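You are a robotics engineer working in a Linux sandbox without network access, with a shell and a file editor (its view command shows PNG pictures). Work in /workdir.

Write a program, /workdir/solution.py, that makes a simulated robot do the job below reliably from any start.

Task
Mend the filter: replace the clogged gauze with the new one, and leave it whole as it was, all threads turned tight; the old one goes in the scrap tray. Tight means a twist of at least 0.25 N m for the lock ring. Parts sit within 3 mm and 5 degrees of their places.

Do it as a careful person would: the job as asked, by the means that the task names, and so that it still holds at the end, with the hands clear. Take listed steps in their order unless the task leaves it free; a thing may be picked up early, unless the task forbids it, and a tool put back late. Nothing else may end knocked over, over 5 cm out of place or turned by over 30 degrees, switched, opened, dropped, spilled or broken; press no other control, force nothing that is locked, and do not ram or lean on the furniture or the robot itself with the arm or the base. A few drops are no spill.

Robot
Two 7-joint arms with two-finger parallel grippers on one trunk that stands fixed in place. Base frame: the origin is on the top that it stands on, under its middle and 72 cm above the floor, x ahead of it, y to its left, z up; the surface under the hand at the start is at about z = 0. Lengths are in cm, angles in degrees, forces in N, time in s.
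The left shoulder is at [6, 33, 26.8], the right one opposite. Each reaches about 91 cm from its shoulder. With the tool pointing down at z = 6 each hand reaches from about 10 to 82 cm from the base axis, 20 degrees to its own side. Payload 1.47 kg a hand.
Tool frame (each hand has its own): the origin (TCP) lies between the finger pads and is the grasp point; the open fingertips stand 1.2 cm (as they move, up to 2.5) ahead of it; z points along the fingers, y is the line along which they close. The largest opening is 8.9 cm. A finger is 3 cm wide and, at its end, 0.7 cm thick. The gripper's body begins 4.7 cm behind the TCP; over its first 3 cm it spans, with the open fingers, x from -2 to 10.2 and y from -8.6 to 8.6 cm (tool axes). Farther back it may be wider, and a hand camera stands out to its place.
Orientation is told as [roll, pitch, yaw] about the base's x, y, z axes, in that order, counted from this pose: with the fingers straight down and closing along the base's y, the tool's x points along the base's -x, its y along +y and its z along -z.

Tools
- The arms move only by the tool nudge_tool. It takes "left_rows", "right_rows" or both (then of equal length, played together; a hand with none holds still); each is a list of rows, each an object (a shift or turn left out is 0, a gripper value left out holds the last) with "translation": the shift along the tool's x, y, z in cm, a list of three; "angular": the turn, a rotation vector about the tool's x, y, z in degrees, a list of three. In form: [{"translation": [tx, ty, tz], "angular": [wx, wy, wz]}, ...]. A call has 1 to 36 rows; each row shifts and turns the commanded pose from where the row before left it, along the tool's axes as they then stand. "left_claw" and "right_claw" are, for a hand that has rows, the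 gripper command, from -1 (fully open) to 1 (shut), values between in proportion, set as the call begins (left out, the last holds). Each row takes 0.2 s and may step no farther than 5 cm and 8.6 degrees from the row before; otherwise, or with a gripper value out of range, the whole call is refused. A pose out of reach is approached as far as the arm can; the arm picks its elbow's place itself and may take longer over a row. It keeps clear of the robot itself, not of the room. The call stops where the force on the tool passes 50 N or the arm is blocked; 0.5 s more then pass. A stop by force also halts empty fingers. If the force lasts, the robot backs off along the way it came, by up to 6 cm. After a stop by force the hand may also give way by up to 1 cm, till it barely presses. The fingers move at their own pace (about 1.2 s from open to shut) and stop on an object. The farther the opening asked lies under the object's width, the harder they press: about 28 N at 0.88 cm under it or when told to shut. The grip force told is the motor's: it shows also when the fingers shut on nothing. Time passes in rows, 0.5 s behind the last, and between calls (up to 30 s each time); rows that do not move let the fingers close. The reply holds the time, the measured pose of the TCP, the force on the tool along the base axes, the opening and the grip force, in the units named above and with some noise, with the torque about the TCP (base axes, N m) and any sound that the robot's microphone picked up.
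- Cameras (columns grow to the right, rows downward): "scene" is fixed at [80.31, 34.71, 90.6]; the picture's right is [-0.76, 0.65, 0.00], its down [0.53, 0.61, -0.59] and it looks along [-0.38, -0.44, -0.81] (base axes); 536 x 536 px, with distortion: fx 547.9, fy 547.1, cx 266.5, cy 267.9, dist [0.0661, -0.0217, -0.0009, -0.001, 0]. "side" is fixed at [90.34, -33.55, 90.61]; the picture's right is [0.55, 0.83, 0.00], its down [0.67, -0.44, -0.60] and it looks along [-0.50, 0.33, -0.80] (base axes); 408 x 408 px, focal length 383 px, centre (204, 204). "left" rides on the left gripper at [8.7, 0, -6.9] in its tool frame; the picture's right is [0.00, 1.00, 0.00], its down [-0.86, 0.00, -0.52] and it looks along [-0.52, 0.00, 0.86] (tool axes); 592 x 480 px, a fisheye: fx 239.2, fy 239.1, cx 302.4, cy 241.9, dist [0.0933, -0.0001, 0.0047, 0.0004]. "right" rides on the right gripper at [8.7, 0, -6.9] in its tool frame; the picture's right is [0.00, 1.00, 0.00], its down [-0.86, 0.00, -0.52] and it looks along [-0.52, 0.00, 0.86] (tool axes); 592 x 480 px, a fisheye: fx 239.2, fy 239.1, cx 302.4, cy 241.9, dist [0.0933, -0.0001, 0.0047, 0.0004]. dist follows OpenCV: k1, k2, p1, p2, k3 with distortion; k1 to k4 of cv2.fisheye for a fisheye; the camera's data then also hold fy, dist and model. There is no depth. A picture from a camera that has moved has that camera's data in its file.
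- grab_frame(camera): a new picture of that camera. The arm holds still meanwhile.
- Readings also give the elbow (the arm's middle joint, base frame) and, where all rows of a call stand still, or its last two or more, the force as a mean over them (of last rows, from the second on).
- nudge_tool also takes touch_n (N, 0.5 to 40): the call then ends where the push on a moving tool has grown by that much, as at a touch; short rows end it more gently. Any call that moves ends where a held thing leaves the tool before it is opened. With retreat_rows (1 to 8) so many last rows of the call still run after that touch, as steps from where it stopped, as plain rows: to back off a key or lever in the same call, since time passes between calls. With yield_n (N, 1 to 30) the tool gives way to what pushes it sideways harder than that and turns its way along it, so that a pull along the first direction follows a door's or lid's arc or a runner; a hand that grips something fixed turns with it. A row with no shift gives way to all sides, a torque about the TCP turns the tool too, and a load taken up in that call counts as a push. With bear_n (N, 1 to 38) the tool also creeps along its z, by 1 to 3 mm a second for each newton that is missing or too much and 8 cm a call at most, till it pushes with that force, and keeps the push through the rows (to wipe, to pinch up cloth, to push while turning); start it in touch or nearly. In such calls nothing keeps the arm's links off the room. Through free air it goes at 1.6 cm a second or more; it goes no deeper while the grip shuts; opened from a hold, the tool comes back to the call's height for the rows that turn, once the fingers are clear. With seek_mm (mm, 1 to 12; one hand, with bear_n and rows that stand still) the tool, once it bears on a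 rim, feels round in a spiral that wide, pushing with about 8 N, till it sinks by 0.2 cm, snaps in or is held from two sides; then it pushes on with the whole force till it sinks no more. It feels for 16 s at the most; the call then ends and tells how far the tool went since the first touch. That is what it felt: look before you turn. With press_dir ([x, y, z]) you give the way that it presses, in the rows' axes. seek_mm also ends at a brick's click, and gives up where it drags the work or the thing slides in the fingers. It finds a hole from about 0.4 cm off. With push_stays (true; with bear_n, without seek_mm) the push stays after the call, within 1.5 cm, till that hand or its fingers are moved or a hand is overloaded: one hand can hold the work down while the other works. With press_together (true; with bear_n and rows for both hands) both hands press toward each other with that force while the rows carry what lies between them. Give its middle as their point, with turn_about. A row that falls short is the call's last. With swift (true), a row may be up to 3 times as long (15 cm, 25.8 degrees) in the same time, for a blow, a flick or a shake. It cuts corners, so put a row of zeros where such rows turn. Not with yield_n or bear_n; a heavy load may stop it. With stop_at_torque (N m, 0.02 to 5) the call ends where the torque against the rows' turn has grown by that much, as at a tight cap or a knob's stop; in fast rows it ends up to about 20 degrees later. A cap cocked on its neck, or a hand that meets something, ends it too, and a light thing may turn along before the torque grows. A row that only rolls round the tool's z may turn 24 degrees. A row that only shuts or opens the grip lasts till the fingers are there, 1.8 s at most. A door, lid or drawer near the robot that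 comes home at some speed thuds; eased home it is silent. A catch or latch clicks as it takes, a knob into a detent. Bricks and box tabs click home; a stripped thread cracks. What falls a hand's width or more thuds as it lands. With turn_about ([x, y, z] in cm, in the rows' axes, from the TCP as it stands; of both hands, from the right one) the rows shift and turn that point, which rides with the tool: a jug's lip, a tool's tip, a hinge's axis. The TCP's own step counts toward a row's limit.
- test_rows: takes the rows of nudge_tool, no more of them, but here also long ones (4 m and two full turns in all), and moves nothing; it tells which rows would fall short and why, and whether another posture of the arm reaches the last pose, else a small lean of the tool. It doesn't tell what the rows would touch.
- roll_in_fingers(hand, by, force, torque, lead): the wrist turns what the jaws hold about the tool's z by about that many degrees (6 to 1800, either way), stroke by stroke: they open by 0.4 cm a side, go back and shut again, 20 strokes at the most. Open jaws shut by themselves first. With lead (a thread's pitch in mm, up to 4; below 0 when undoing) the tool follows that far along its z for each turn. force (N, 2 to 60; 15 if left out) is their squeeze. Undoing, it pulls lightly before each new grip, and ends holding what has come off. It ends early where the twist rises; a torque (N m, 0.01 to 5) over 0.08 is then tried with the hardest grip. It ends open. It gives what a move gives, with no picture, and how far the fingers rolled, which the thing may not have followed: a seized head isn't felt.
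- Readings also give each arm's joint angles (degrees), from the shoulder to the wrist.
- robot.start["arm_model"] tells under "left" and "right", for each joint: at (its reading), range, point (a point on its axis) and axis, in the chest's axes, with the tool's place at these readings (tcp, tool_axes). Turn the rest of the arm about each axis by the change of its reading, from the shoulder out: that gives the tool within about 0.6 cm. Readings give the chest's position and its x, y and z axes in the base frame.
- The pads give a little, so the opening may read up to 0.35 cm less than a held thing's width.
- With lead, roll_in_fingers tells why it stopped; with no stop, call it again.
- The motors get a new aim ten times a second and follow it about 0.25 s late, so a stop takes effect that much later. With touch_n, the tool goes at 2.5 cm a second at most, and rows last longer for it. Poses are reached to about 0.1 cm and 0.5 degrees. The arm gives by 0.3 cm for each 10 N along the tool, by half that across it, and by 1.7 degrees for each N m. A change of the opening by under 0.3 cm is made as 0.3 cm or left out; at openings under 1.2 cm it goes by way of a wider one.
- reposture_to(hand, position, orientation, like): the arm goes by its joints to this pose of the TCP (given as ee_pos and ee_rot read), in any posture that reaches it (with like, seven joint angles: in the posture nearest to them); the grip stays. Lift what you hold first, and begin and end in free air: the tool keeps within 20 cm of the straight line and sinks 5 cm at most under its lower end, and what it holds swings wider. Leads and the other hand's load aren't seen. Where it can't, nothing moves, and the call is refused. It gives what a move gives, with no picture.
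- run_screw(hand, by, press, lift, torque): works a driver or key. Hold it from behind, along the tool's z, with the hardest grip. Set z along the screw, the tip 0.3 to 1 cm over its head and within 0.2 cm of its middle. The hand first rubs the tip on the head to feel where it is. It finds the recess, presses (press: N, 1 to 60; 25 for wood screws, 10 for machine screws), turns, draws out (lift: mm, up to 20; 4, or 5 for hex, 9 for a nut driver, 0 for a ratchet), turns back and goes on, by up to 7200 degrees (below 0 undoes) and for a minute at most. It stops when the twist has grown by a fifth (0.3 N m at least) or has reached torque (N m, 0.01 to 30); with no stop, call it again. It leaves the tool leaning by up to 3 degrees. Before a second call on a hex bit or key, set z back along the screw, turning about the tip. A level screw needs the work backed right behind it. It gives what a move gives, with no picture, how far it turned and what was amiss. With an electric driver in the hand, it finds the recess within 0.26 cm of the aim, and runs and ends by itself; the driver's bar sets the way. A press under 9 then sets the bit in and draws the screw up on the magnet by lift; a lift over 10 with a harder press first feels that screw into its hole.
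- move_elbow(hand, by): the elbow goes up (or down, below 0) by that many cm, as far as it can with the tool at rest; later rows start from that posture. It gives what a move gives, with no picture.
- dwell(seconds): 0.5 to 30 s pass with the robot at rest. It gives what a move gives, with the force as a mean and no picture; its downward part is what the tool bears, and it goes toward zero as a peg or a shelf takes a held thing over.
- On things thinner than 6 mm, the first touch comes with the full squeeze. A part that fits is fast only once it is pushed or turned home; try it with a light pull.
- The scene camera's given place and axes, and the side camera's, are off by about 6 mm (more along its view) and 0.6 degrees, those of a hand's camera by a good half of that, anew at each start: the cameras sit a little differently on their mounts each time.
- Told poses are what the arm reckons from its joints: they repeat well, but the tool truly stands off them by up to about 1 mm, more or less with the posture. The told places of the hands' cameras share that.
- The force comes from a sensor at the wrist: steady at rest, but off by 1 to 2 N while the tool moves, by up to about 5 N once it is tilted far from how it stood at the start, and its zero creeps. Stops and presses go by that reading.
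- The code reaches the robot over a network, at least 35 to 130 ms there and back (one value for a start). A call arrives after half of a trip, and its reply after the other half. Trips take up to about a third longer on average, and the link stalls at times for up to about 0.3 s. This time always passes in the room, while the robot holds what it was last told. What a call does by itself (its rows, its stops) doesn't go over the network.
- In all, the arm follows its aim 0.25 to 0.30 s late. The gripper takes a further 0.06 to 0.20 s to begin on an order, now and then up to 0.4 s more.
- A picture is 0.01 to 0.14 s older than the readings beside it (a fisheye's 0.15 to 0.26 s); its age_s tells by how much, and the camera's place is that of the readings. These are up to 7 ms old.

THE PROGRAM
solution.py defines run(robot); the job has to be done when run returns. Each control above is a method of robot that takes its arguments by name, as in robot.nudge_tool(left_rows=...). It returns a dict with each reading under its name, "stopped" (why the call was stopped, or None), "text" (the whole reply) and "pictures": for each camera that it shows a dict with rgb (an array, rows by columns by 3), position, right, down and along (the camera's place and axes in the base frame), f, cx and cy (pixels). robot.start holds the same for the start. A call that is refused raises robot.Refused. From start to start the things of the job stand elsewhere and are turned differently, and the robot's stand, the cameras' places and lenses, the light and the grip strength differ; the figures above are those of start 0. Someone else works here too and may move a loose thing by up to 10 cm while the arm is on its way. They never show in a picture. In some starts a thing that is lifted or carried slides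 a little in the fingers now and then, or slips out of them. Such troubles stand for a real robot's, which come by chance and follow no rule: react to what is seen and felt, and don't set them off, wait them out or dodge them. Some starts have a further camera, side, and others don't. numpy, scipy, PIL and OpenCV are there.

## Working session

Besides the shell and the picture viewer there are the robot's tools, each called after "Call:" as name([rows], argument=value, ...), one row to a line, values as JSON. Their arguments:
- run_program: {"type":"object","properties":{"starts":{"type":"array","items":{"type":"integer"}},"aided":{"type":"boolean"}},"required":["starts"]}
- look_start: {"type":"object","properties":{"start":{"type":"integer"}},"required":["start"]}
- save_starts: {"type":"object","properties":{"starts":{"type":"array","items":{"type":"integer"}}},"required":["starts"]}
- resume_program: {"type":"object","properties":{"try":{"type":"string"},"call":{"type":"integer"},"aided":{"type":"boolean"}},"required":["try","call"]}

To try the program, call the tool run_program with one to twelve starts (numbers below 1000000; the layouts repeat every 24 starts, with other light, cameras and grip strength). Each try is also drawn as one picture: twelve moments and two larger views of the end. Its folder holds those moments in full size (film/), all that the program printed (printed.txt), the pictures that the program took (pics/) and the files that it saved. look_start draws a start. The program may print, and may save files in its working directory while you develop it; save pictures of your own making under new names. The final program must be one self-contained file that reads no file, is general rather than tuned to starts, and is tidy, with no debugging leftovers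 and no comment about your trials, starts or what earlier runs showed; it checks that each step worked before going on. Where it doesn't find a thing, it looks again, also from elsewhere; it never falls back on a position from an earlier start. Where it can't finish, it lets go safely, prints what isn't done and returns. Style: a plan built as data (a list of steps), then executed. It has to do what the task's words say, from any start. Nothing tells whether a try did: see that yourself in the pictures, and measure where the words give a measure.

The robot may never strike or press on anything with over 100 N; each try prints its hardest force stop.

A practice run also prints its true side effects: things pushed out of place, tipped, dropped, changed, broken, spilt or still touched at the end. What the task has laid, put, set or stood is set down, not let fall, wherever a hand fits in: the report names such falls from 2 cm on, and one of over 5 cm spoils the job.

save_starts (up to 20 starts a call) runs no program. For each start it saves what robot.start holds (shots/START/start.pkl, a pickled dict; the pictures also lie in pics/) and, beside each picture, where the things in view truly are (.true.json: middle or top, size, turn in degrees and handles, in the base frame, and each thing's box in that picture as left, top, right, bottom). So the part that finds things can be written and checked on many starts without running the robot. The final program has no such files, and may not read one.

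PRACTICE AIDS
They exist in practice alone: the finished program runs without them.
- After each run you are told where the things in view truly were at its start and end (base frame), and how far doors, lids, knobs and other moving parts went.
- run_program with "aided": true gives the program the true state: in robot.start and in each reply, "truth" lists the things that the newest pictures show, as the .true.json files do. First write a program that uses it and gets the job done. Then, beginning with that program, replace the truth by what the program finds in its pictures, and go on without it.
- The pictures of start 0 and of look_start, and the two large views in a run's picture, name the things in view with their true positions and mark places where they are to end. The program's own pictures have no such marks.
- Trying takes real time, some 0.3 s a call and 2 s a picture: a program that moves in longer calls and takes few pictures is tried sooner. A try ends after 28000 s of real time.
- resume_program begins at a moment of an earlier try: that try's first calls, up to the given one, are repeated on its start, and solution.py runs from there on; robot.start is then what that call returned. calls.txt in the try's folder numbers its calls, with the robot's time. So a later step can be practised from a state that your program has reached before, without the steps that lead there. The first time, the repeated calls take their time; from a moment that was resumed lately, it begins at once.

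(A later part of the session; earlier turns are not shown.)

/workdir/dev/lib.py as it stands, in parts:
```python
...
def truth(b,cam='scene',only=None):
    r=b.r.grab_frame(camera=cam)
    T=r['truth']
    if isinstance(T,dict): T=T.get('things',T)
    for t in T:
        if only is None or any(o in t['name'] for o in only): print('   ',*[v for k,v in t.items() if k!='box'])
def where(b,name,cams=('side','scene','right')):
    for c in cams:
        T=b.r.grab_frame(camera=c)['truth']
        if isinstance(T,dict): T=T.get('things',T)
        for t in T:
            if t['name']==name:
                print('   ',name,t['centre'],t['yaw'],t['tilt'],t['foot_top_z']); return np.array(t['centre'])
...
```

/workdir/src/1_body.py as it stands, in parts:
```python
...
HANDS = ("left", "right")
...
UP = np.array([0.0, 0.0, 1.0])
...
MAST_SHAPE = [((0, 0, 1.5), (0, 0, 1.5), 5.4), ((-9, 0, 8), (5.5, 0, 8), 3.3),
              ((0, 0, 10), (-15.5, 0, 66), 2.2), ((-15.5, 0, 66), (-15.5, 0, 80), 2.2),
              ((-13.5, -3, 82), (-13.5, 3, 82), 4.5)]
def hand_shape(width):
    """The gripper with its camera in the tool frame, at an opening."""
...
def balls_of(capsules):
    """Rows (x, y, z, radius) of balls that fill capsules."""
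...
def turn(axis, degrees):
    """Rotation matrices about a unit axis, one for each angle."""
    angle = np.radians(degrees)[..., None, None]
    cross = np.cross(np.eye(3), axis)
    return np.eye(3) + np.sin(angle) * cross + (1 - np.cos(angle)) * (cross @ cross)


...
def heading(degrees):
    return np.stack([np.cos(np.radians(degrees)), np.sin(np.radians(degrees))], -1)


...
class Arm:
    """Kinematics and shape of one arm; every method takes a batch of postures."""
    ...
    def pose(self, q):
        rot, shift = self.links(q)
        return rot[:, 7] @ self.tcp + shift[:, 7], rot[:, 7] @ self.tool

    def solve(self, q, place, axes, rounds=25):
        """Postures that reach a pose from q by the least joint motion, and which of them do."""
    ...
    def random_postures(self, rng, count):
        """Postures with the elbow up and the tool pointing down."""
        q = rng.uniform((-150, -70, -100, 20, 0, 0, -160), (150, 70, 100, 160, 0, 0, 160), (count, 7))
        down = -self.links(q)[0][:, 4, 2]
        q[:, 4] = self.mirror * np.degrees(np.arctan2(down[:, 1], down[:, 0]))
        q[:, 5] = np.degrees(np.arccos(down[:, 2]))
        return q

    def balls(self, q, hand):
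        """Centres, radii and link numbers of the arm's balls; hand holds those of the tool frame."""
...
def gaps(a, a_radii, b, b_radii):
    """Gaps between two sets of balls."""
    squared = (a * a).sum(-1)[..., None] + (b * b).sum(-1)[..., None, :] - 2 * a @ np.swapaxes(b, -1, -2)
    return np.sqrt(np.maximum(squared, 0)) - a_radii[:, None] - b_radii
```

```bash
cd /workdir; cat > src/2_room.py <<'EOF'

# ---------------------------------------------------------------- the room and ways through it

LEAFLET_HALF = 21.0
LEAFLET_SECTION = np.array([(-9.7, 0.0), (5.5, 26.5), (9.7, 0.0)])  # front foot, top, back foot
BOARD_HALF = np.array([9.5, 5.0])
TRAY_HALF = np.array([7.0, 5.5])


def local(points, place):
    """Points in the frame of a place (x, y, turn)."""
    return (points - (place[0], place[1], 0.0)) @ turn(UP, place[2])


def block_distance(points, place, half, height, rounding=0.0):
    """Distance to an upright block on the table, whose outline may be rounded."""
    p = local(points, place)
    outside = np.maximum(np.abs(p[..., :2]) - half, 0)
    flat = np.maximum(np.hypot(outside[..., 0], outside[..., 1]) - rounding, 0)
    return np.hypot(flat, np.maximum(p[..., 2] - height, 0))


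def leaflet_distance(points, place):
    p = local(points, place)
    across, inside = np.inf, p[..., 2] > -1
    for a, b in zip(LEAFLET_SECTION, LEAFLET_SECTION[1:]):
        rel, edge = p[..., 1:] - a, b - a
        share = np.clip(rel @ edge / (edge @ edge), 0, 1)
        across = np.minimum(across, np.linalg.norm(rel - share[..., None] * edge, axis=-1))
        inside &= rel @ (edge[1], -edge[0]) > 0
    return np.hypot(np.where(inside, 0, across), np.maximum(np.abs(p[..., 0]) - LEAFLET_HALF, 0))


class Room:
    """What is known to stand on and around the table."""

    def __init__(self):
        self.table = None  # least and greatest x and y
        self.leaflet = None  # x, y, turn
        self.blocks = {}  # name: list of the arguments of block_distance

    def add_round(self, name, xy, radius, height):
        self.blocks[name] = [((xy[0], xy[1], 0.0), 0.0, height, radius)]

    def things_distance(self, points, ignore=()):
        distance = np.full(points.shape[:-1], np.inf)
        for name, blocks in self.blocks.items():
            if name not in ignore:
                for block in blocks:
                    distance = np.minimum(distance, block_distance(points, *block))
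        return distance

    def walls_distance(self, points):
        """Distance to the leaflet, and to the wall along the table's edge behind it."""
        if self.leaflet is None:
            return np.full(points.shape[:-1], np.inf)
        ahead = heading(self.leaflet[2] + 90)[0] > 0
        wall = self.table[1, 0] - points[..., 0] if ahead else points[..., 0] - self.table[0, 0]
        return np.minimum(leaflet_distance(points, self.leaflet), wall + 1.0)

    def hides(self, eye, points):
        """Which points lie behind the leaflet's face."""
        if self.leaflet is None:
            return np.zeros(points.shape[:-1], bool)
        a, b = local(eye, self.leaflet), local(points, self.leaflet)
        foot, slope = LEAFLET_SECTION[0], LEAFLET_SECTION[1] - LEAFLET_SECTION[0]
        before, after = [(p[..., 1:] - foot) @ (slope[1], -slope[0]) for p in (a, b)]
        hit = a + (b - a) * (before / (before - after + 1e-9))[..., None]
        return ((before * after < 0) & (np.abs(hit[..., 0]) < LEAFLET_HALF + 1)
                & (hit[..., 2] > -1.5) & (hit[..., 2] < LEAFLET_SECTION[1, 1] + 1))


class Space:
    """The postures that are free for one arm while the other stands still."""

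    MAST = balls_of(MAST_SHAPE)

    def __init__(self, arm, room, other, hand, ignore=()):
        self.arm, self.room, self.other, self.hand, self.ignore = arm, room, other, hand, ignore

    def slack(self, q):
        """The room to spare in each posture, beyond a margin for each kind of neighbour."""
        q = np.atleast_2d(q)
        centres, radii, links = self.arm.balls(q, self.hand)
        moving, outer, inner = links > 1, links > 4, links < 3
        c, r = centres[:, moving], radii[moving]
        wrist, wrist_radii = centres[:, outer], radii[outer]
        spare = [
            (self.room.walls_distance(c) - r).min(1) - 2.0,
            (self.room.things_distance(wrist, self.ignore) - wrist_radii).min(1) - 0.7,
            (c[..., 2] - r + 3 * (r < 2)).min(1) - 0.5,
            gaps(c, r, self.MAST[:, :3], self.MAST[:, 3]).min((1, 2)) - 1.2,
            gaps(c, r, self.other[:, :3], self.other[:, 3]).min((1, 2)) - 2.6,
            gaps(wrist, wrist_radii, centres[:, inner], radii[inner]).min((1, 2)) - 2.2,
            (np.minimum(q - self.arm.low, self.arm.high - q).min(1) - 4) / 3,
            (q[:, 3] - 12) / 3,
        ]
        return np.min(spare, axis=0)

    def follow(self, q, poses):
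        """Run postures through tool poses as the arm would: the least slack met, and the ends."""
        least = self.slack(q)
        for place, axes in poses:
            q, reached = self.arm.solve(q, place, axes, rounds=8)
            least = np.minimum(least, np.where(reached, self.slack(q), -9))
        return least, q

    def route(self, start, goal, rng, tilt):
        """Postures to pass between two postures with the tool tilted by no more than tilt, or None."""
        ends = np.array([start, goal])
        at_ends = self.slack(ends) - 0.3
        upright = min(np.cos(np.radians(tilt)), (-self.arm.pose(ends)[1][:, 2, 2]).min() - 0.01)

        def free(a, b):
            q = np.linspace(a, b, int(np.abs(b - a).max() / 3) + 2)
            away = np.abs(q[:, None, :6] - ends[:, :6]).max(2)
            needed = np.minimum((at_ends + 0.06 * away).min(1), 1.5)
            return (self.slack(q) >= needed).all() and (-self.arm.pose(q)[1][:, 2, 2] >= upright).all()

        if free(start, goal):
            return [goal]
        samples = self.arm.random_postures(rng, 1200)
        samples = samples[self.slack(samples) > 1.5]
        trees = [[(start,)], [(goal,)]]
        for count, sample in enumerate(samples):
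            grown, other = trees[count % 2], trees[1 - count % 2]
            branch = min(grown, key=lambda b: np.linalg.norm(b[-1][:4] - sample[:4]))
            step = sample - branch[-1]
            node = branch[-1] + step * min(1, rng.uniform(15, 60) / np.abs(step[:4]).max())
            if not free(branch[-1], node):
                continue
            grown.append(branch + (node,))
            mate = min(other, key=lambda b: np.linalg.norm(b[-1][:4] - node[:4]))
            if free(node, mate[-1]):
                path = grown[-1] + mate[::-1]
                return straightened(list(path[::-1] if count % 2 else path), free, rng)[1:]
        return None


def straightened(path, free, rng):
    """Cut the corners of a path where the way is free."""
    for _ in range(25):
        i, j = sorted(rng.choice(len(path) - 1, 2, replace=False))
        a, b = [path[k] + rng.random() * (path[k + 1] - path[k]) for k in (i, j)]
        if free(a, b):
            path = path[:i + 1] + [a, b] + path[j + 1:]
    short = [path.pop(0)]
    while path:
        far = next((k for k in range(len(path) - 1, 0, -1) if free(short[-1], path[k])), 0)
        short.append(path[far])
        path = path[far + 1:]
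    return short

EOF
cat > src/3_sight.py <<'EOF'

# ---------------------------------------------------------------- seeing

def between(values, low, high):
    return (values > low) & (values < high)


# Colours as tests on log(green / red), log(green / blue) and log(green), all less the table's.
COLOURS = {
    "table": lambda a, b, v: (a + b > -0.1) & between(a, -0.08, 0.2) & between(b, -0.12, 0.3) & (v > -1.2),
    "red": lambda a, b, v: (a < -0.85) & (b < 0.45) & (v > -2.2),
    "blue": lambda a, b, v: (a > 0.25) & (b < -0.45) & (v > -1.6),
    "wood": lambda a, b, v: between(a, -0.5, -0.22) & (b > 0.1) & (v > -1.5),
    "white": lambda a, b, v: between(a, -0.2, -0.03) & between(b, -0.3, -0.08) & (v > -0.1),
    "steel": lambda a, b, v: (between(a, -0.18, 0.03) & between(b, -0.35, -0.07) & (v < 0.15)
                              | (v < -1.1) & (np.abs(a) < 0.3) & between(b, -0.4, 0.2)),
}


class View:
    """A picture with its camera; balls are those of the robot, which may hide things."""

    def __init__(self, picture, balls):
        self.eye = np.array(picture["position"], float)
        self.axes = Rotation.from_matrix(np.column_stack([picture[k] for k in ("right", "down", "along")])).as_matrix()
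        self.focal = np.array([picture["f"], picture.get("fy", picture["f"])], float)
        self.centre = np.array([picture["cx"], picture["cy"]], float)
        self.fisheye = picture.get("model") == "fisheye"
        self.dist = np.r_[picture.get("dist", []), np.zeros(5)]
        self.rgb = np.asarray(picture["rgb"], np.float32)
        log = np.log(cv2.GaussianBlur(self.rgb, (0, 0), 0.8) + 6)
        tone = np.dstack([log[..., 1] - log[..., 0], log[..., 1] - log[..., 2], log[..., 1]])
        green = (tone.min(2) > 0) & between(tone[..., 0] + tone[..., 1], 0.2, 0.5) & (tone[..., 2] > 4.2)
        self.tone = tone - (np.median(tone[green], axis=0) if green.sum() > 500 else np.float32((0.11, 0.19, 5.1)))
        self.depth = self.depth_of(balls)

    def bent(self, angle):
        """Distance from the picture's centre, in focal lengths, of a ray at an angle to the axis."""
        k = self.dist
        if self.fisheye:
            return angle * np.polyval([k[3], k[2], k[1], k[0], 1], angle ** 2)
        slope = np.tan(np.minimum(angle, 0.9))
        return slope * np.polyval([k[4], k[1], k[0], 1], slope ** 2)

    def pixels(self, points):
        p = (points - self.eye) @ self.axes
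        off = np.hypot(p[..., 0], p[..., 1]) + 1e-9
        scale = self.bent(np.arctan2(off, p[..., 2])) / off
        return (p[..., :2] * scale[..., None] * self.focal + self.centre).astype(np.float32)

    def depth_of(self, balls):
        """How far each fourth pixel sees before it meets the robot; 0 outside a fisheye's circle."""
        rows, columns = np.mgrid[1.5:self.rgb.shape[0]:4, 1.5:self.rgb.shape[1]:4]
        flat = (np.dstack([columns, rows]) - self.centre) / self.focal
        off = np.linalg.norm(flat, axis=2) + 1e-9
        angles = np.linspace(0, 1.6 if self.fisheye else 0.9, 200)
        angle = np.interp(off, self.bent(angles), angles)
        rays = np.dstack([flat * (np.sin(angle) / off)[..., None], np.cos(angle)]) @ self.axes.T
        centres = balls[:, :3] - self.eye
        range2 = (centres ** 2).sum(1)
        apart = range2 > (balls[:, 3] + 1.5) ** 2
        along = rays @ centres[apart].T
        met = (along > 0) & (range2[apart] - along ** 2 < (balls[apart, 3] + 0.4) ** 2)
        depth = np.where(met, along - balls[apart, 3], 1e3).min(2, initial=1e3)
        return np.where(self.fisheye & (off > 1.15), 0, depth).astype(np.float32)

    def sees(self, points):
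        """Which points of a grid are in the picture and not behind the robot."""
        depth = cv2.remap(self.depth, (self.pixels(points) - 1.5) / 4, None, cv2.INTER_NEAREST)
        return depth > np.linalg.norm(points - self.eye, axis=-1)

    def shows(self, colour, points):
        """How far the picture has a colour where it shows the points of a grid."""
        mask = COLOURS[colour](*np.moveaxis(self.tone, 2, 0)).astype(np.float32)
        return cv2.remap(mask, self.pixels(points), None, cv2.INTER_LINEAR)


def grid(low, high, step, z=0.0):
    x, y = np.meshgrid(np.arange(low[0], high[0], step), np.arange(low[1], high[1], step), indexing="ij")
    return np.dstack([x, y, np.full_like(x, z)])


def find_table(views):
    """The least and greatest x and y of the green top that the robot stands on."""
    points = grid((-80.0, -120.0), (110.0, 120.0), 1.0)
    votes = [(v.shows("table", points) > 0.5, v.sees(points)) for v in views]
    green = sum(g & s for g, s in votes) > 0.3 * sum(s for _, s in votes)
    labels, _ = ndimage.label(ndimage.binary_opening(green, np.ones((3, 3))))
    sizes = np.bincount(labels.ravel())
    sizes[0] = 0
    top = points[sizes[labels] > 0.1 * sizes.max()][:, :2]
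    return np.percentile(top, (0.3, 99.7), axis=0)


def find_leaflet(views, table):
    """The leaflet's place (x, y, turn) whose outline best covers what hides the table, or None."""
    points = grid(table[0], table[1], 1.0)
    green = [v.shows("table", points) * v.sees(points) for v in views]
    evidence = [(v.sees(points) - 2.5 * g).astype(np.float32) for v, g in zip(views, green)]
    corners = np.array([(x, *yz) for x in (-LEAFLET_HALF, LEAFLET_HALF) for yz in LEAFLET_SECTION])

    def fit(place):
        solid, total = corners @ turn(UP, place[2]).T + (place[0], place[1], 0), 0.0
        for view, weights in zip(views, evidence):
            stretch = view.eye[2] / np.maximum(view.eye[2] - solid[:, 2:], 2)
            cast = (view.eye + (solid - view.eye) * stretch)[:, :2] - table[0]
            outline = cv2.convexHull(np.round(cast[:, ::-1] * 16).astype(np.int32))
            total += weights[cv2.fillConvexPoly(np.zeros(weights.shape, np.uint8), outline, 1, shift=4) > 0].sum()
        return total

    bare, tries = np.max(green, axis=0), []
    for angle in np.arange(0.0, 180.0, 12.0):
        foot = block_distance(grid((-24.0, -24.0), (25.0, 25.0), 1.0), (0, 0, angle), (LEAFLET_HALF, 9.0), 1) == 0
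        share = cv2.filter2D(np.pad(bare, 24, constant_values=1), -1, foot / foot.sum())[24:-24, 24:-24]
        tries += [(x, y, angle + flip) for x, y, _ in points[::3, ::3][share[::3, ::3] < 0.2] for flip in (0, 180)]
    if not tries:
        return None
    fits = []
    for place in sorted(tries, key=fit)[-6:]:
        simplex = np.vstack([place, place + np.diag([2.0, 2.0, 6.0])])
        fits.append(optimize.minimize(lambda p: -fit(p), place, method="Nelder-Mead",
                                      options={"initial_simplex": simplex, "xatol": 0.1, "fatol": 2}))
    best = min(fits, key=lambda f: f.fun)
    return best.x if -best.fun > 700 else None


def match(views, room, points, step, slices, angle=0.0):
    """For each grid point, how well the views show a thing there, up to 1.

    A slice is (colour, height, half sizes, rounding): a level outline that has the colour inside
    and lacks it in a band around."""
    offsets = grid((-12.0, -12.0), (12.01, 12.01), step)
    total, weight = 0.0, 0.0
    for view in views:
        score, known = 0.0, 1.0
        for colour, z, half, rounding in slices:
            apart = block_distance(offsets, (0, 0, angle), half, 1, rounding)
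            inner, band = [k / k.sum() for k in (apart == 0, between(apart, 0.6, 2.0))]
            level = points + z * UP
            seen = (view.sees(level) & ~room.hides(view.eye, level)).astype(np.float32)
            shown = view.shows(colour, level) * seen
            share = cv2.filter2D(seen, -1, inner)
            score += (cv2.filter2D(shown, -1, inner) / np.maximum(share, 0.3) - cv2.filter2D(shown, -1, band))
            known *= share
        trust = known * np.minimum(1, view.focal[0] / np.linalg.norm(points - view.eye, axis=2) / 6)
        total, weight = total + trust * score / len(slices), weight + trust
    return total / (weight + 0.3)


def find_thing(views, room, slices, low, high, ignore=()):
    """The best match (x, y, turn) in an area where nothing else is known to stand, and its score."""
    step = 0.5 if max(np.max(s[2]) + s[3] for s in slices) < 4 else 1.0
    points = grid(np.maximum(low, room.table[0]), np.minimum(high, room.table[1]), step)
    vacant = (room.things_distance(points, ignore) > 0.5) & (room.walls_distance(points) > 1)
    best = (-1.0, None)
    for angle in np.arange(0.0, 180.0, 10.0) if step == 1 else (0.0,):
        score = np.where(vacant, match(views, room, points, step, slices, angle), -1)
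        peak = np.unravel_index(score.argmax(), score.shape)
        if score[peak] > best[0]:
            best = (score[peak], np.array([*points[peak][:2], angle]))
    return best


LOOKS = {
    "filter": [("red", 16.5, 0, 1.1), ("blue", 8.0, 0, 3.0)],
    "stand": [("wood", 2.8, 0, 2.2), ("wood", 0.6, 0, 2.2)],
    "tray": [("white", 1.5, TRAY_HALF - 0.3, 0)],
    "new gauze": [("steel", z, 0, 1.3) for z in (0.8, 3.0, 5.3)],
    "board": [("wood", 1.2, BOARD_HALF - 0.5, 0)],
}

EOF
cat > dev/truth.py <<'EOF'
import pickle,json,glob
def truth_of(s):
    T={}
    for f in glob.glob(f'/workdir/shots/{s%24}/pics/*.true.json'):
        for t in json.load(open(f))['things']:
            if 'centre' in t: T[t['name']]=np.array([*t['centre'][:2],t['yaw']],float)
            elif t['name']=='scrap': T['scrap tray']=np.array([*t['top'][:2],t['yaw']],float)
    F=T['filter canister'];T.setdefault('magnet stand',F+np.array([-4,-24,0])*np.sign(F[2]))
    return {'filter':F,'stand':T['magnet stand'],'tray':T.get('scrap tray'),'new gauze':T['gauze'],'leaflet':T.get('leaflet')}
EOF
cat > dev/t1.py <<'EOF'
import time,sys
for f in ('src/1_body.py','src/2_room.py','src/3_sight.py','dev/truth.py'): exec(open(f).read())
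np.set_printoptions(precision=1,suppress=True,linewidth=170)
out={}
for s in range(24):
    t0=time.time()
    st=pickle.load(open(f'shots/{s}/start.pkl','rb'));A={h:Arm(st,h) for h in HANDS};T=truth_of(s)
    B=[Space.MAST]
    for h in HANDS:
        c,r,l=A[h].balls(st[h+'_joint angles'],balls_of(hand_shape(8.9)));B.append(np.c_[c[0],r])
    V=[View(p,np.vstack(B)) for p in st['pictures'].values()]
    R=Room();R.table=find_table(V);R.leaflet=find_leaflet(V,R.table);t1=time.time()
    line=f'{s} {R.table.ravel()} L {R.leaflet} {None if T["leaflet"] is None or R.leaflet is None else (R.leaflet-T["leaflet"]+180)%360-180}'
    for n in ('filter','board','tray','stand','new gauze'):
        lo,hi=R.table if n!='board' else (F[:2]-3,F[:2]+3)
        sc,p=find_thing(V,R,LOOKS[n],lo,hi);tt=T['filter' if n=='board' else n]
        line+=f' | {n[:3]} {sc:.2f} '+(f'{np.linalg.norm(p[:2]-tt[:2]):.1f}' if tt is not None else str(p))+(f' {(p[2]-tt[2]+90)%180-90:.0f}' if n in('board','tray') and tt is not None else '')
        if n=='filter':F=p
        if n=='board': R.blocks['board']=[((*F[:2],p[2]),BOARD_HALF,2)]
        if n=='tray': R.blocks['tray']=[(p,TRAY_HALF,2.5)]
    print(line,f'{t1-t0:.1f} {time.time()-t1:.1f}',flush=True);out[s]=(R.table,R.leaflet)
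pickle.dump(out,open('dev/rooms.pkl','wb'))
EOF
python3 dev/t1.py
```

```text
0 [-10. -80.  61.  49.] L [ 19.6   4.6 101.1] [-0.4  0.2  1.1] | fil 0.50 0.5 | boa 0.11 1.1 -90 | tra 0.71 1.1 -1 | sta 0.66 0.0 | new 0.56 0.8 0.4 0.8
1 [ -9. -80.  63.  50.] L [ 35.4 -24.3 278.4] [ 0.3 -0.1  1.4] | fil 0.53 1.1 | boa 0.32 3.9 0 | tra 0.53 2.9 0 | sta 0.71 0.5 | new 0.48 0.7 0.3 0.8
2 [-13. -80.  60.  50.] L [20.4  0.9 95. ] [-0.5  0.1  0. ] | fil 0.48 0.7 | boa 0.18 2.9 -90 | tra 0.69 0.9 3 | sta 0.68 0.5 | new 0.50 0.6 0.4 0.8
3 [-29. -80.  42.  49.] L [-16.6  -7.8  88.1] None | fil 0.38 1.8 | boa 0.12 4.0 0 | tra 0.68 1.1 6 | sta 0.60 0.5 | new 0.47 0.5 0.3 0.8
4 [-31. -39.  41.  92.] L [-13.7  46.7  82.5] None | fil 0.51 0.7 | boa 0.08 2.9 -90 | tra 0.68 0.4 -3 | sta 0.65 0.0 | new 0.46 0.5 0.4 0.8
5 [-10. -81.  61.  48.] L [ 36.1 -27.3 259.6] [ 0.4 -0.9  0.6] | fil 0.59 0.5 | boa 0.41 3.4 -90 | tra 0.70 1.2 6 | sta 0.59 1.1 | new 0.42 1.2 0.3 0.9
6 [-11. -79.  61.  50.] L [17.5  5.1 92.5] [-1.1  0.9  0.5] | fil 0.37 0.7 | boa 0.11 3.8 0 | tra 0.68 0.7 -2 | sta 0.55 0.0 | new 0.43 55.5 0.5 0.8
7 [-35. -53.  35.  74.] L [-21.4  19.1  81.5] None | fil 0.51 0.0 | boa 0.15 2.2 -90 | tra 0.70 0.6 -4 | sta 0.53 0.7 | new 0.52 0.9 0.4 0.8
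8 [-10. -80.  62.  50.] L [ 32.5 -29.3 278.6] [-0.1 -0.1  0.6] | fil 0.53 0.5 | boa 0.08 2.5 0 | tra 0.56 3.2 3 | sta 0.67 0.0 | new 0.50 0.6 0.3 0.8
9 [-10. -79.  62.  49.] L [19.9 -1.4 82.3] [-0.2  0.  -2.7] | fil 0.33 1.0 | boa 0.12 3.0 -90 | tra 0.70 0.2 0 | sta 0.63 0.5 | new 0.42 0.1 0.6 0.9
10 [-12. -80.  61.  49.] L [22.7  8.  90.1] [-0.3  0.4  0.1] | fil 0.41 0.0 | boa 0.09 1.0 0 | tra 0.70 0.5 -2 | sta 0.67 0.0 | new 0.54 0.1 0.3 0.9
11 [-11. -70.  60.  60.] L [23.7 26.8 95.5] [-0.1  0.   1.5] | fil 0.42 0.0 | boa 0.14 2.2 -90 | tra 0.67 1.0 -2 | sta 0.67 0.0 | new 0.41 0.6 0.4 0.9
12 [-36. -44.  36.  84.] L [-16.5  30.4  78.6] None | fil 0.33 0.5 | boa 0.09 1.1 0 | tra 0.71 0.5 -2 | sta 0.61 0.5 | new 0.47 0.5 0.3 0.8
13 [-32. -43.  43.  84.] L [-16.6  35.4 110.4] None | fil 0.35 0.0 | boa 0.11 1.4 -90 | tra 0.62 0.6 8 | sta 0.56 0.7 | new 0.48 0.5 0.3 0.8
14 [-43. -51.  31.  79.] L [-24.   24.7  71.6] None | fil 0.35 7.4 | boa 0.33 9.5 -90 | tra 0.63 0.1 10 | sta 0.56 1.1 | new 0.59 0.4 0.4 0.9
15 [-37. -79.  63. 118.] L [ 31.9 -49.  276.5] [ 0.1 -0.8  0.5] | fil 0.44 0.0 | boa 0.23 3.6 -90 | tra 0.38 1.5 4 | sta 0.68 0.5 | new 0.56 0.4 2.1 1.3
16 [ -9. -78.  59.  51.] L [ 19.2   1.5 102.7] [-0.7  0.3 -0.3] | fil 0.39 0.7 | boa 0.13 2.9 -90 | tra 0.70 0.6 -4 | sta 0.63 0.5 | new 0.50 0.7 0.3 0.8
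17 [-10. -49.  64.  83.] L [ 39.3  -0.5 252.9] [ 1.   1.7 -0.1] | fil 0.18 2.1 | boa 0.23 2.9 -90 | tra 0.67 2.1 5 | sta 0.67 0.5 | new 0.50 3.1 0.2 0.9
18 [-12. -69.  60.  61.] L [22.5 24.2 87.9] [-0.5  0.3 -0.1] | fil 0.33 0.5 | boa 0.15 3.2 -90 | tra 0.66 1.0 -5 | sta 0.59 0.5 | new 0.49 0.5 0.4 0.8
19 [-20. -80.  62. 116.] L [ 32.1 -32.8 283.3] [ 0.2 -0.4  0.3] | fil 0.37 0.7 | boa 0.28 4.3 -90 | tra 0.51 2.3 88 | sta 0.60 0.0 | new 0.35 0.4 1.5 1.1
20 [ -79.7 -120.    30.    74. ] L [-30.9  31.9  11.3] None | fil 0.53 0.3 | boa 0.17 2.4 0 | tra 0.76 0.9 4 | sta 0.70 0.5 | new 0.63 0.4 2.5 1.3
21 [-46. -51.  27.  79.] L [-25.   25.7  89.1] None | fil 0.54 2.1 | boa 0.27 1.6 -90 | tra 0.51 1.0 -3 | sta 0.62 1.6 | new 0.55 1.7 0.4 0.8
22 [-36. -43.  35.  85.] L [-14.4  36.6  90.4] None | fil 0.42 0.5 | boa 0.30 4.0 -90 | tra 0.72 0.4 -7 | sta 0.69 0.5 | new 0.52 0.5 0.3 0.8
23 [ -65. -119.   35.   84.] L [-14.1  28.6  90.4] None | fil 0.44 0.5 | boa 0.09 2.5 0 | tra 0.74 0.6 -2 | sta 0.64 0.7 | new 0.55 0.1 2.6 1.3
```

```bash
cd /workdir; for r in 008 016; do echo "== $r"; sed -n '/^def run/,$p' runs/${r}_start0/solution.py; cut -c1-175 runs/${r}_start0/printed.txt | head -42; done
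```

```text
== 008
def run(robot):
    b=Bot(robot); h='right'
    b.sync(h)
    for k in range(6):
        z=b.pose(h)[0][2]
        b.go(h,[41,-15,z+0.8],[0,0,R2rpy(b.cmd[h][1])[2]],claw=cw(4.9))
        b.nudge(h,[{'angular':[0,0,20]}]*(11 if k==0 else 15),'back')
        b.sync(h); y=R2rpy(b.cmd[h][1])[2]
        b.go(h,[41,-15,z+0.8],[0,0,y])
        b.go(h,[41,-15,10],[0,0,y],touch_n=3,step=0.2)
        b.nudge(h,[{'angular':[0,0,-15]}]*20,'turn',bear_n=6)
        b.sync(h)
        truth(b,h,['ring','canis'])
go t 72.7 r [41.02, -15.19, 11.11] [0.2, 0.0, -27.3] F [-0.2, 0.0, 0.3] T [-0.02, -0.03, 0.0] w 4.96 g 0.0 q [64, -5, -37, 143, -4, 41, -122] 
back t 75.5 r [40.97, -15.21, 11.14] [-0.2, -0.1, 112.5] F [-0.2, 0.1, -0.1] T [-0.02, -0.04, 0.01] w 4.96 g 0.2 q [46, -4, -19, 143, -2, 41, 96] 
go t 76.4 r [41.0, -14.93, 11.69] [-0.2, -0.1, 112.8] F [-0.4, -0.2, 0.0] T [0.01, -0.07, 0.0] w 4.96 g 0.2 q [46, -5, -19, 142, -2, 42, 96] 
go t 78.3 r [41.02, -14.96, 10.86] [-0.1, -0.1, 112.7] F [-0.7, 0.2, 1.0] T [-0.08, -0.03, -0.01] w 5.0 g 0.1 q [46, -4, -19, 142, -2, 41, 96] stopped in row 6 (right hand): t
turn t 82.7 r [41.02, -14.88, 10.99] [0.1, -0.2, 24.4] F [-3.3, 1.2, 7.4] T [0.02, 0.08, -0.06] w 4.92 g 0.9 q [49, -4, -22, 143, -2, 41, -176] 
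    filter canister [41.0, -15.0, 11.3] [5.0, 5.0, 7.8] -151.0 0 [7.4, 15.2]
    lock ring [41.0, -15.0, 7.6] [5.9, 5.9, 2.3] -146.0 0 [6.4, 8.7]
go t 83.7 r [40.95, -15.07, 11.46] [0.0, 0.4, 24.1] F [-0.3, 0.3, 0.1] T [-0.06, -0.05, -0.01] w 4.88 g 0.0 q [49, -4, -21, 142, -2, 42, -175] 
back t 87.3 r [41.0, -15.04, 11.58] [0.0, 0.0, 83.9] F [-0.4, 0.4, 0.0] T [-0.08, -0.06, -0.01] w 4.88 g 0.0 q [30, -4, -2, 142, 0, 42, 124] 
go t 88.2 r [41.0, -15.07, 11.71] [0.0, 0.0, 84.1] F [-0.6, 0.0, 0.0] T [-0.01, -0.1, 0.0] w 4.88 g 0.2 q [30, -5, -2, 142, 0, 42, 123] 
go t 89.9 r [41.05, -15.06, 11.0] [0.1, 0.1, 84.2] F [-0.5, 0.1, 1.0] T [-0.1, -0.03, 0.01] w 4.88 g 0.5 q [30, -4, -2, 142, 0, 41, 123] stopped in row 6 (right hand): the for
turn t 94.5 r [40.98, -14.89, 11.17] [0.3, 0.1, 23.6] F [-3.4, 1.8, 7.0] T [-0.05, 0.03, -0.03] w 4.96 g 1.9 q [35, -4, -8, 142, 0, 42, -176] 
    filter canister [41.0, -15.0, 11.3] [5.0, 5.0, 7.8] -151.0 0 [7.4, 15.2]
    lock ring [41.0, -15.0, 7.8] [5.9, 5.9, 2.3] 148.0 0 [6.6, 8.9]
go t 95.5 r [41.03, -15.19, 11.77] [-0.2, -0.1, 23.7] F [-0.6, 0.6, 0.0] T [-0.11, -0.1, -0.01] w 4.88 g 0.0 q [35, -5, -8, 142, -1, 42, -176] 
back t 99.5 r [41.03, -15.12, 11.71] [-0.2, 0.4, 83.4] F [-0.1, 0.4, -0.1] T [-0.06, -0.03, 0.0] w 4.88 g 0.1 q [19, -5, 8, 142, 0, 42, 124] 
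go t 100.4 r [40.98, -15.02, 11.97] [0.2, 0.0, 83.3] F [-0.3, 0.0, 0.6] T [-0.03, -0.03, 0.0] w 4.88 g 0.1 q [19, -5, 8, 142, 1, 43, 123] 
go t 102.2 r [41.02, -15.03, 11.2] [0.2, 0.1, 83.3] F [-0.2, 0.4, 0.6] T [-0.06, -0.04, 0.0] w 4.88 g 0.1 q [19, -4, 8, 142, 1, 42, 123] stopped in row 6 (right hand): the for
turn t 106.8 r [41.02, -14.92, 11.35] [0.2, -0.1, 23.1] F [-2.9, 0.7, 6.6] T [-0.07, 0.01, -0.03] w 4.92 g 1.1 q [28, -4, 0, 142, 0, 42, -176] 
    filter canister [41.0, -15.0, 11.3] [5.0, 5.0, 7.8] -151.0 0 [7.4, 15.2]
    lock ring [41.0, -15.0, 7.9] [5.9, 5.9, 2.3] 79.0 0 [6.8, 9.1]
go t 107.8 r [40.99, -15.1, 11.84] [0.2, -0.1, 22.7] F [-0.3, 0.3, -0.1] T [-0.07, -0.04, -0.01] w 4.88 g 0.1 q [28, -5, -1, 142, 0, 43, -176] 
back t 111.4 r [40.99, -15.13, 11.85] [0.0, 0.3, 82.4] F [-0.2, 0.1, 0.1] T [-0.03, -0.03, 0.0] w 4.88 g 0.1 q [12, -5, 15, 142, 2, 43, 124] 
go t 112.3 r [40.95, -14.95, 12.19] [0.1, -0.2, 82.5] F [-0.3, 0.4, 0.6] T [-0.06, -0.05, 0.01] w 4.88 g 0.1 q [12, -5, 15, 142, 2, 43, 123] 
go t 114.1 r [41.0, -14.98, 11.35] [0.1, -0.1, 82.5] F [-0.4, -0.1, 1.0] T [-0.06, -0.04, 0.01] w 4.88 g 0.5 q [12, -4, 15, 142, 2, 42, 123] stopped in row 6 (right hand): the
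turn t 118.8 r [41.0, -15.0, 11.35] [0.3, -0.2, 22.1] F [-1.4, 0.5, 4.9] T [-0.15, -0.13, 0.0] w 4.92 g 1.3 q [23, -4, 4, 142, 1, 42, -176] 
    filter canister [41.0, -15.0, 11.3] [5.0, 5.0, 7.8] -151.0 0 [7.4, 15.2]
    lock ring [41.0, -15.0, 7.9] [5.9, 5.9, 2.3] 13.0 0 [6.8, 9.1]
go t 119.7 r [41.0, -14.96, 11.85] [0.0, 0.4, 21.8] F [-0.6, 0.1, 0.0] T [-0.03, -0.1, 0.0] w 4.88 g 0.0 q [23, -4, 4, 142, 0, 43, -175] 
back t 123.3 r [41.0, -14.93, 11.88] [0.0, 0.3, 81.6] F [-0.6, 0.3, 0.4] T [-0.04, -0.09, -0.01] w 4.88 g 0.0 q [9, -5, 18, 142, 2, 43, 124] 
go t 124.2 r [40.95, -15.08, 12.16] [0.1, -0.1, 81.9] F [-0.7, 0.6, -0.2] T [-0.12, -0.11, 0.01] w 4.88 g 0.2 q [9, -6, 18, 142, 3, 43, 123] 
go t 126.0 r [40.98, -15.01, 11.37] [0.1, -0.1, 81.9] F [-0.5, 0.3, 0.6] T [-0.07, -0.08, 0.0] w 4.88 g 0.1 q [9, -4, 18, 142, 2, 42, 124] stopped in row 6 (right hand): the f
turn t 130.6 r [41.05, -15.01, 11.36] [0.1, 0.1, 22.0] F [-1.5, -0.4, 5.5] T [-0.12, -0.07, -0.02] w 4.92 g 0.3 q [21, -4, 7, 142, 1, 42, -176] 
    filter canister [41.0, -15.0, 11.3] [5.0, 5.0, 7.8] -151.0 0 [7.4, 15.2]
    lock ring [41.0, -15.0, 7.9] [5.9, 5.9, 2.3] -48.0 0 [6.8, 9.1]
go t 131.6 r [40.88, -15.02, 11.84] [0.1, 0.1, 22.0] F [-0.4, 0.4, -0.2] T [-0.06, -0.07, -0.01] w 4.88 g 0.0 q [21, -5, 7, 142, 1, 43, -176] 
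back t 135.4 r [40.89, -15.0, 11.87] [-0.2, 0.1, 82.0] F [-0.5, 0.4, 0.3] T [-0.07, -0.07, 0.0] w 4.88 g 0.1 q [6, -5, 22, 142, 3, 43, 123] 
go t 136.2 r [41.0, -15.03, 12.2] [0.3, -0.2, 82.1] F [-0.6, 0.5, 0.3] T [-0.1, -0.08, 0.0] w 4.88 g 0.2 q [6, -6, 21, 142, 3, 44, 122] 
go t 138.1 r [41.09, -15.0, 11.37] [0.2, -0.2, 82.1] F [-0.7, 0.4, 1.0] T [-0.09, -0.13, 0.01] w 4.88 g 0.2 q [6, -4, 22, 142, 3, 42, 123] stopped in row 7 (right hand): the f
turn t 142.8 r [41.13, -15.02, 11.35] [0.3, 0.0, 21.5] F [-1.7, 0.6, 6.0] T [-0.13, -0.01, -0.02] w 4.92 g 1.2 q [18, -4, 9, 142, 1, 42, -176] 
    filter canister [41.0, -15.0, 11.3] [5.0, 5.0, 7.8] -151.0 0 [7.4, 15.2]
    lock ring [41.0, -15.0, 7.9] [5.9, 5.9, 2.3] -113.0 0 [6.8, 9.1]
== 016
def run(robot):
    b=Bot(robot); h='right'
    T=lambda: truth(b,h,['lock'])
    b.claw(h,cw(5.0)); b.claw(h,cw(5.0)); 
    b.go(h,[41,-15,12.2],[0,0,0]); 
    for k in range(4):
        exact(b,h,[41,-15,12.0],[0,0,0])
        b.go(h,[41,-15,10],touch_n=3,step=0.2)
        for j in range(3):
            r=b.nudge(h,[{'angular':[0,0,10]}]*10,'turn',bear_n=6,stop_at_torque=0.12,push_stays=True); T()
            if r['stopped']: break
        b.sync(h)
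        if r['stopped'] and k>=2: break
        y=R2rpy(b.cmd[h][1])[2]%360-360
        b.go(h,[41,-15,12.0],[0,0,y],verbose=False)
        b.nudge(h,[{'angular':[0,0,y/15]}]*15,'back'); b.sync(h)
claw t 516.8 r [41.02, -15.01, 14.22] [-0.1, 0.0, -60.1] F [-0.5, 0.6, 0.4] T [-0.1, -0.08, 0.02] w 4.96 g 0.0 q [10, -8, 17, 140, 3, 47, -95] 
claw t 517.6 r [41.02, -15.01, 14.23] [-0.1, 0.0, -60.1] F [-0.5, 0.4, 0.5] T [-0.08, -0.08, 0.01] w 4.96 g 0.1 q [10, -8, 17, 140, 3, 47, -95] 
go t 519.9 r [40.98, -15.05, 12.17] [-0.1, 0.2, -0.2] F [-0.5, 0.4, 0.6] T [-0.08, -0.1, 0.02] w 4.96 g 0.0 q [14, -5, 13, 142, 2, 44, -154] 
exact0 t 521.9 r [40.98, -15.04, 11.98] [-0.1, 0.2, -0.4] F [-0.7, 0.7, 0.6] T [-0.12, -0.12, 0.01] w 4.96 g 0.0 q [14, -5, 13, 142, 2, 43, -154] 
go t 523.6 r [41.03, -15.02, 11.35] [-0.1, 0.2, -0.4] F [-1.2, 0.2, 1.8] T [-0.07, -0.14, 0.02] w 4.96 g 0.1 q [14, -4, 13, 142, 1, 42, -154] stopped in row 6 (right hand): th
turn t 526.2 r [41.05, -15.0, 11.28] [-0.2, 0.0, -99.9] F [-1.3, 0.4, 4.8] T [-0.1, -0.07, 0.03] w 4.96 g 0.0 q [11, -4, 16, 142, 2, 42, -54] 
    lock ring [41.0, -15.0, 7.9] [5.9, 5.9, 2.3] 156.0 0 [6.7, 9.0]
turn t 529.4 r [41.09, -14.97, 11.23] [0.2, 0.2, 159.7] F [-1.8, -1.1, 6.6] T [-0.16, -0.04, 0.05] w 5.0 g 1.6 q [7, -4, 20, 142, 2, 42, 46] 
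    lock ring [41.0, -15.0, 7.8] [5.9, 5.9, 2.3] 61.0 0 [6.7, 9.0]
turn t 532.1 r [41.03, -14.98, 11.19] [0.2, 0.2, 60.1] F [-2.4, -0.2, 5.3] T [-0.12, -0.05, 0.04] w 4.96 g 0.8 q [4, -4, 24, 142, 2, 42, 145] 
    lock ring [41.0, -15.0, 7.8] [5.9, 5.9, 2.3] -36.0 0 [6.6, 8.9]
back t 536.7 r [40.94, -15.01, 11.77] [0.2, 0.0, 0.0] F [-0.7, 0.2, 0.0] T [-0.04, -0.13, 0.0] w 4.96 g 0.1 q [20, -5, 8, 142, 1, 42, -154] 
exact0 t 538.7 r [41.04, -15.02, 12.01] [-0.1, -0.3, -0.3] F [-0.7, 0.9, 0.1] T [-0.15, -0.13, -0.01] w 4.96 g 0.1 q [20, -5, 8, 142, 1, 43, -153] 
go t 540.5 r [41.05, -15.01, 11.16] [-0.1, -0.3, -0.3] F [-0.8, 0.6, 1.3] T [-0.12, -0.09, 0.02] w 4.96 g 0.1 q [20, -4, 8, 142, 0, 41, -153] stopped in row 6 (right hand): th
turn t 544.6 r [41.02, -15.05, 11.1] [-0.1, 0.0, -100.2] F [-2.6, -0.3, 5.7] T [-0.12, 0.02, -0.01] w 5.0 g 0.8 q [16, -4, 11, 142, 1, 42, -54] 
    lock ring [41.0, -15.0, 7.7] [5.9, 5.9, 2.3] -134.0 0 [6.6, 8.9]
turn t 547.4 r [41.05, -15.01, 11.05] [-0.1, 0.3, 159.6] F [-2.6, -0.4, 5.6] T [-0.26, 0.02, -0.01] w 5.0 g 1.9 q [12, -4, 15, 143, 1, 41, 46] 
    lock ring [41.0, -15.0, 7.7] [5.9, 5.9, 2.3] 127.0 0 [6.5, 8.8]
turn t 550.5 r [41.0, -15.02, 11.02] [0.0, -0.3, 59.7] F [-2.1, -0.4, 5.7] T [-0.08, 0.07, 0.04] w 5.0 g 0.8 q [8, -4, 19, 143, 2, 41, 146] 
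    lock ring [41.0, -15.0, 7.6] [5.9, 5.9, 2.3] 26.0 0 [6.5, 8.8]
back t 555.1 r [41.03, -15.06, 11.75] [-0.4, -0.2, 0.4] F [-0.7, 0.0, 0.2] T [-0.02, -0.12, 0.01] w 4.96 g 0.1 q [22, -5, 5, 142, 0, 43, -153] 
exact0 t 557.1 r [40.96, -14.96, 12.0] [-0.1, 0.2, -0.3] F [-0.6, 0.4, 0.2] T [-0.08, -0.1, 0.0] w 4.96 g 0.2 q [22, -5, 5, 142, 1, 43, -153] 
go t 559.2 r [41.01, -14.94, 11.04] [-0.1, 0.2, -0.3] F [-0.7, 0.5, 1.3] T [-0.09, -0.12, 0.02] w 4.96 g 0.0 q [22, -4, 5, 142, 0, 42, -153] stopped in row 7 (right hand): the
turn t 561.8 r [41.03, -14.9, 10.94] [0.0, 0.1, -100.3] F [-0.7, -0.3, 4.5] T [-0.16, 0.05, 0.05] w 4.96 g 0.4 q [18, -4, 9, 142, 1, 41, -53] 
    lock ring [41.0, -15.0, 7.6] [5.9, 5.9, 2.3] -69.0 0 [6.4, 8.7]
turn t 564.5 r [41.1, -14.97, 10.9] [0.0, 0.2, 159.7] F [-0.5, -1.3, 4.8] T [-0.27, 0.0, 0.05] w 5.0 g 1.5 q [15, -4, 12, 142, 1, 41, 47] 
    lock ring [41.0, -15.0, 7.5] [5.9, 5.9, 2.3] -165.0 0 [6.4, 8.7]
turn t 567.3 r [41.05, -14.96, 10.85] [0.1, 0.1, 59.6] F [-1.0, -1.1, 5.2] T [-0.1, -0.08, 0.01] w 4.96 g 0.8 q [12, -3, 16, 142, 1, 41, 146] 
    lock ring [41.0, -15.0, 7.5] [5.9, 5.9, 2.3] 100.0 0 [6.3, 8.6]
back t 571.9 r [40.96, -14.99, 11.75] [0.1, -0.1, 0.4] F [-0.5, 0.7, 1.0] T [-0.13, -0.09, 0.0] w 4.96 g 0.2 q [24, -5, 3, 142, 0, 42, -153] 
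exact2 t 577.6 r [41.05, -15.04, 11.94] [0.1, -0.1, -0.4] F [-0.8, 0.3, 0.6] T [-0.06, -0.13, 0.02] w 4.96 g 0.1 q [24, -5, 3, 142, 0, 43, -153] 
go t 579.6 r [41.04, -15.0, 10.88] [0.1, -0.1, -0.4] F [-0.4, 0.4, 0.9] T [-0.05, -0.07, 0.01] w 4.96 g 0.1 q [24, -3, 3, 143, 0, 41, -153] stopped in row 7 (right hand): the 
turn t 583.1 r [41.07, -15.05, 10.8] [-0.2, -0.1, -100.3] F [-1.7, -2.9, 7.2] T [-0.07, 0.06, 0.05] w 5.0 g 0.8 q [21, -3, 6, 142, 1, 41, -53] 
    lock ring [41.0, -15.0, 7.4] [5.9, 5.9, 2.3] 8.0 0 [6.2, 8.6]
turn t 586.6 r [41.03, -15.05, 10.74] [0.1, -0.1, 159.6] F [-3.1, -0.8, 5.8] T [-0.11, -0.08, 0.06] w 5.0 g 1.4 q [17, -3, 10, 142, 1, 41, 47] 
    lock ring [41.0, -15.0, 7.3] [5.9, 5.9, 2.3] -88.0 0 [6.2, 8.5]
turn t 588.9 r [41.09, -14.97, 10.71] [0.1, 0.0, 119.8] F [-0.3, -0.2, 1.0] T [-0.03, -0.09, 0.01] w 4.96 g 0.0 q [16, -3, 11, 142, 1, 41, 87] stopped in row 5 (right hand): t
    lock ring [41.0, -15.0, 7.3] [5.9, 5.9, 2.3] -119.0 0 [6.2, 8.5]
```

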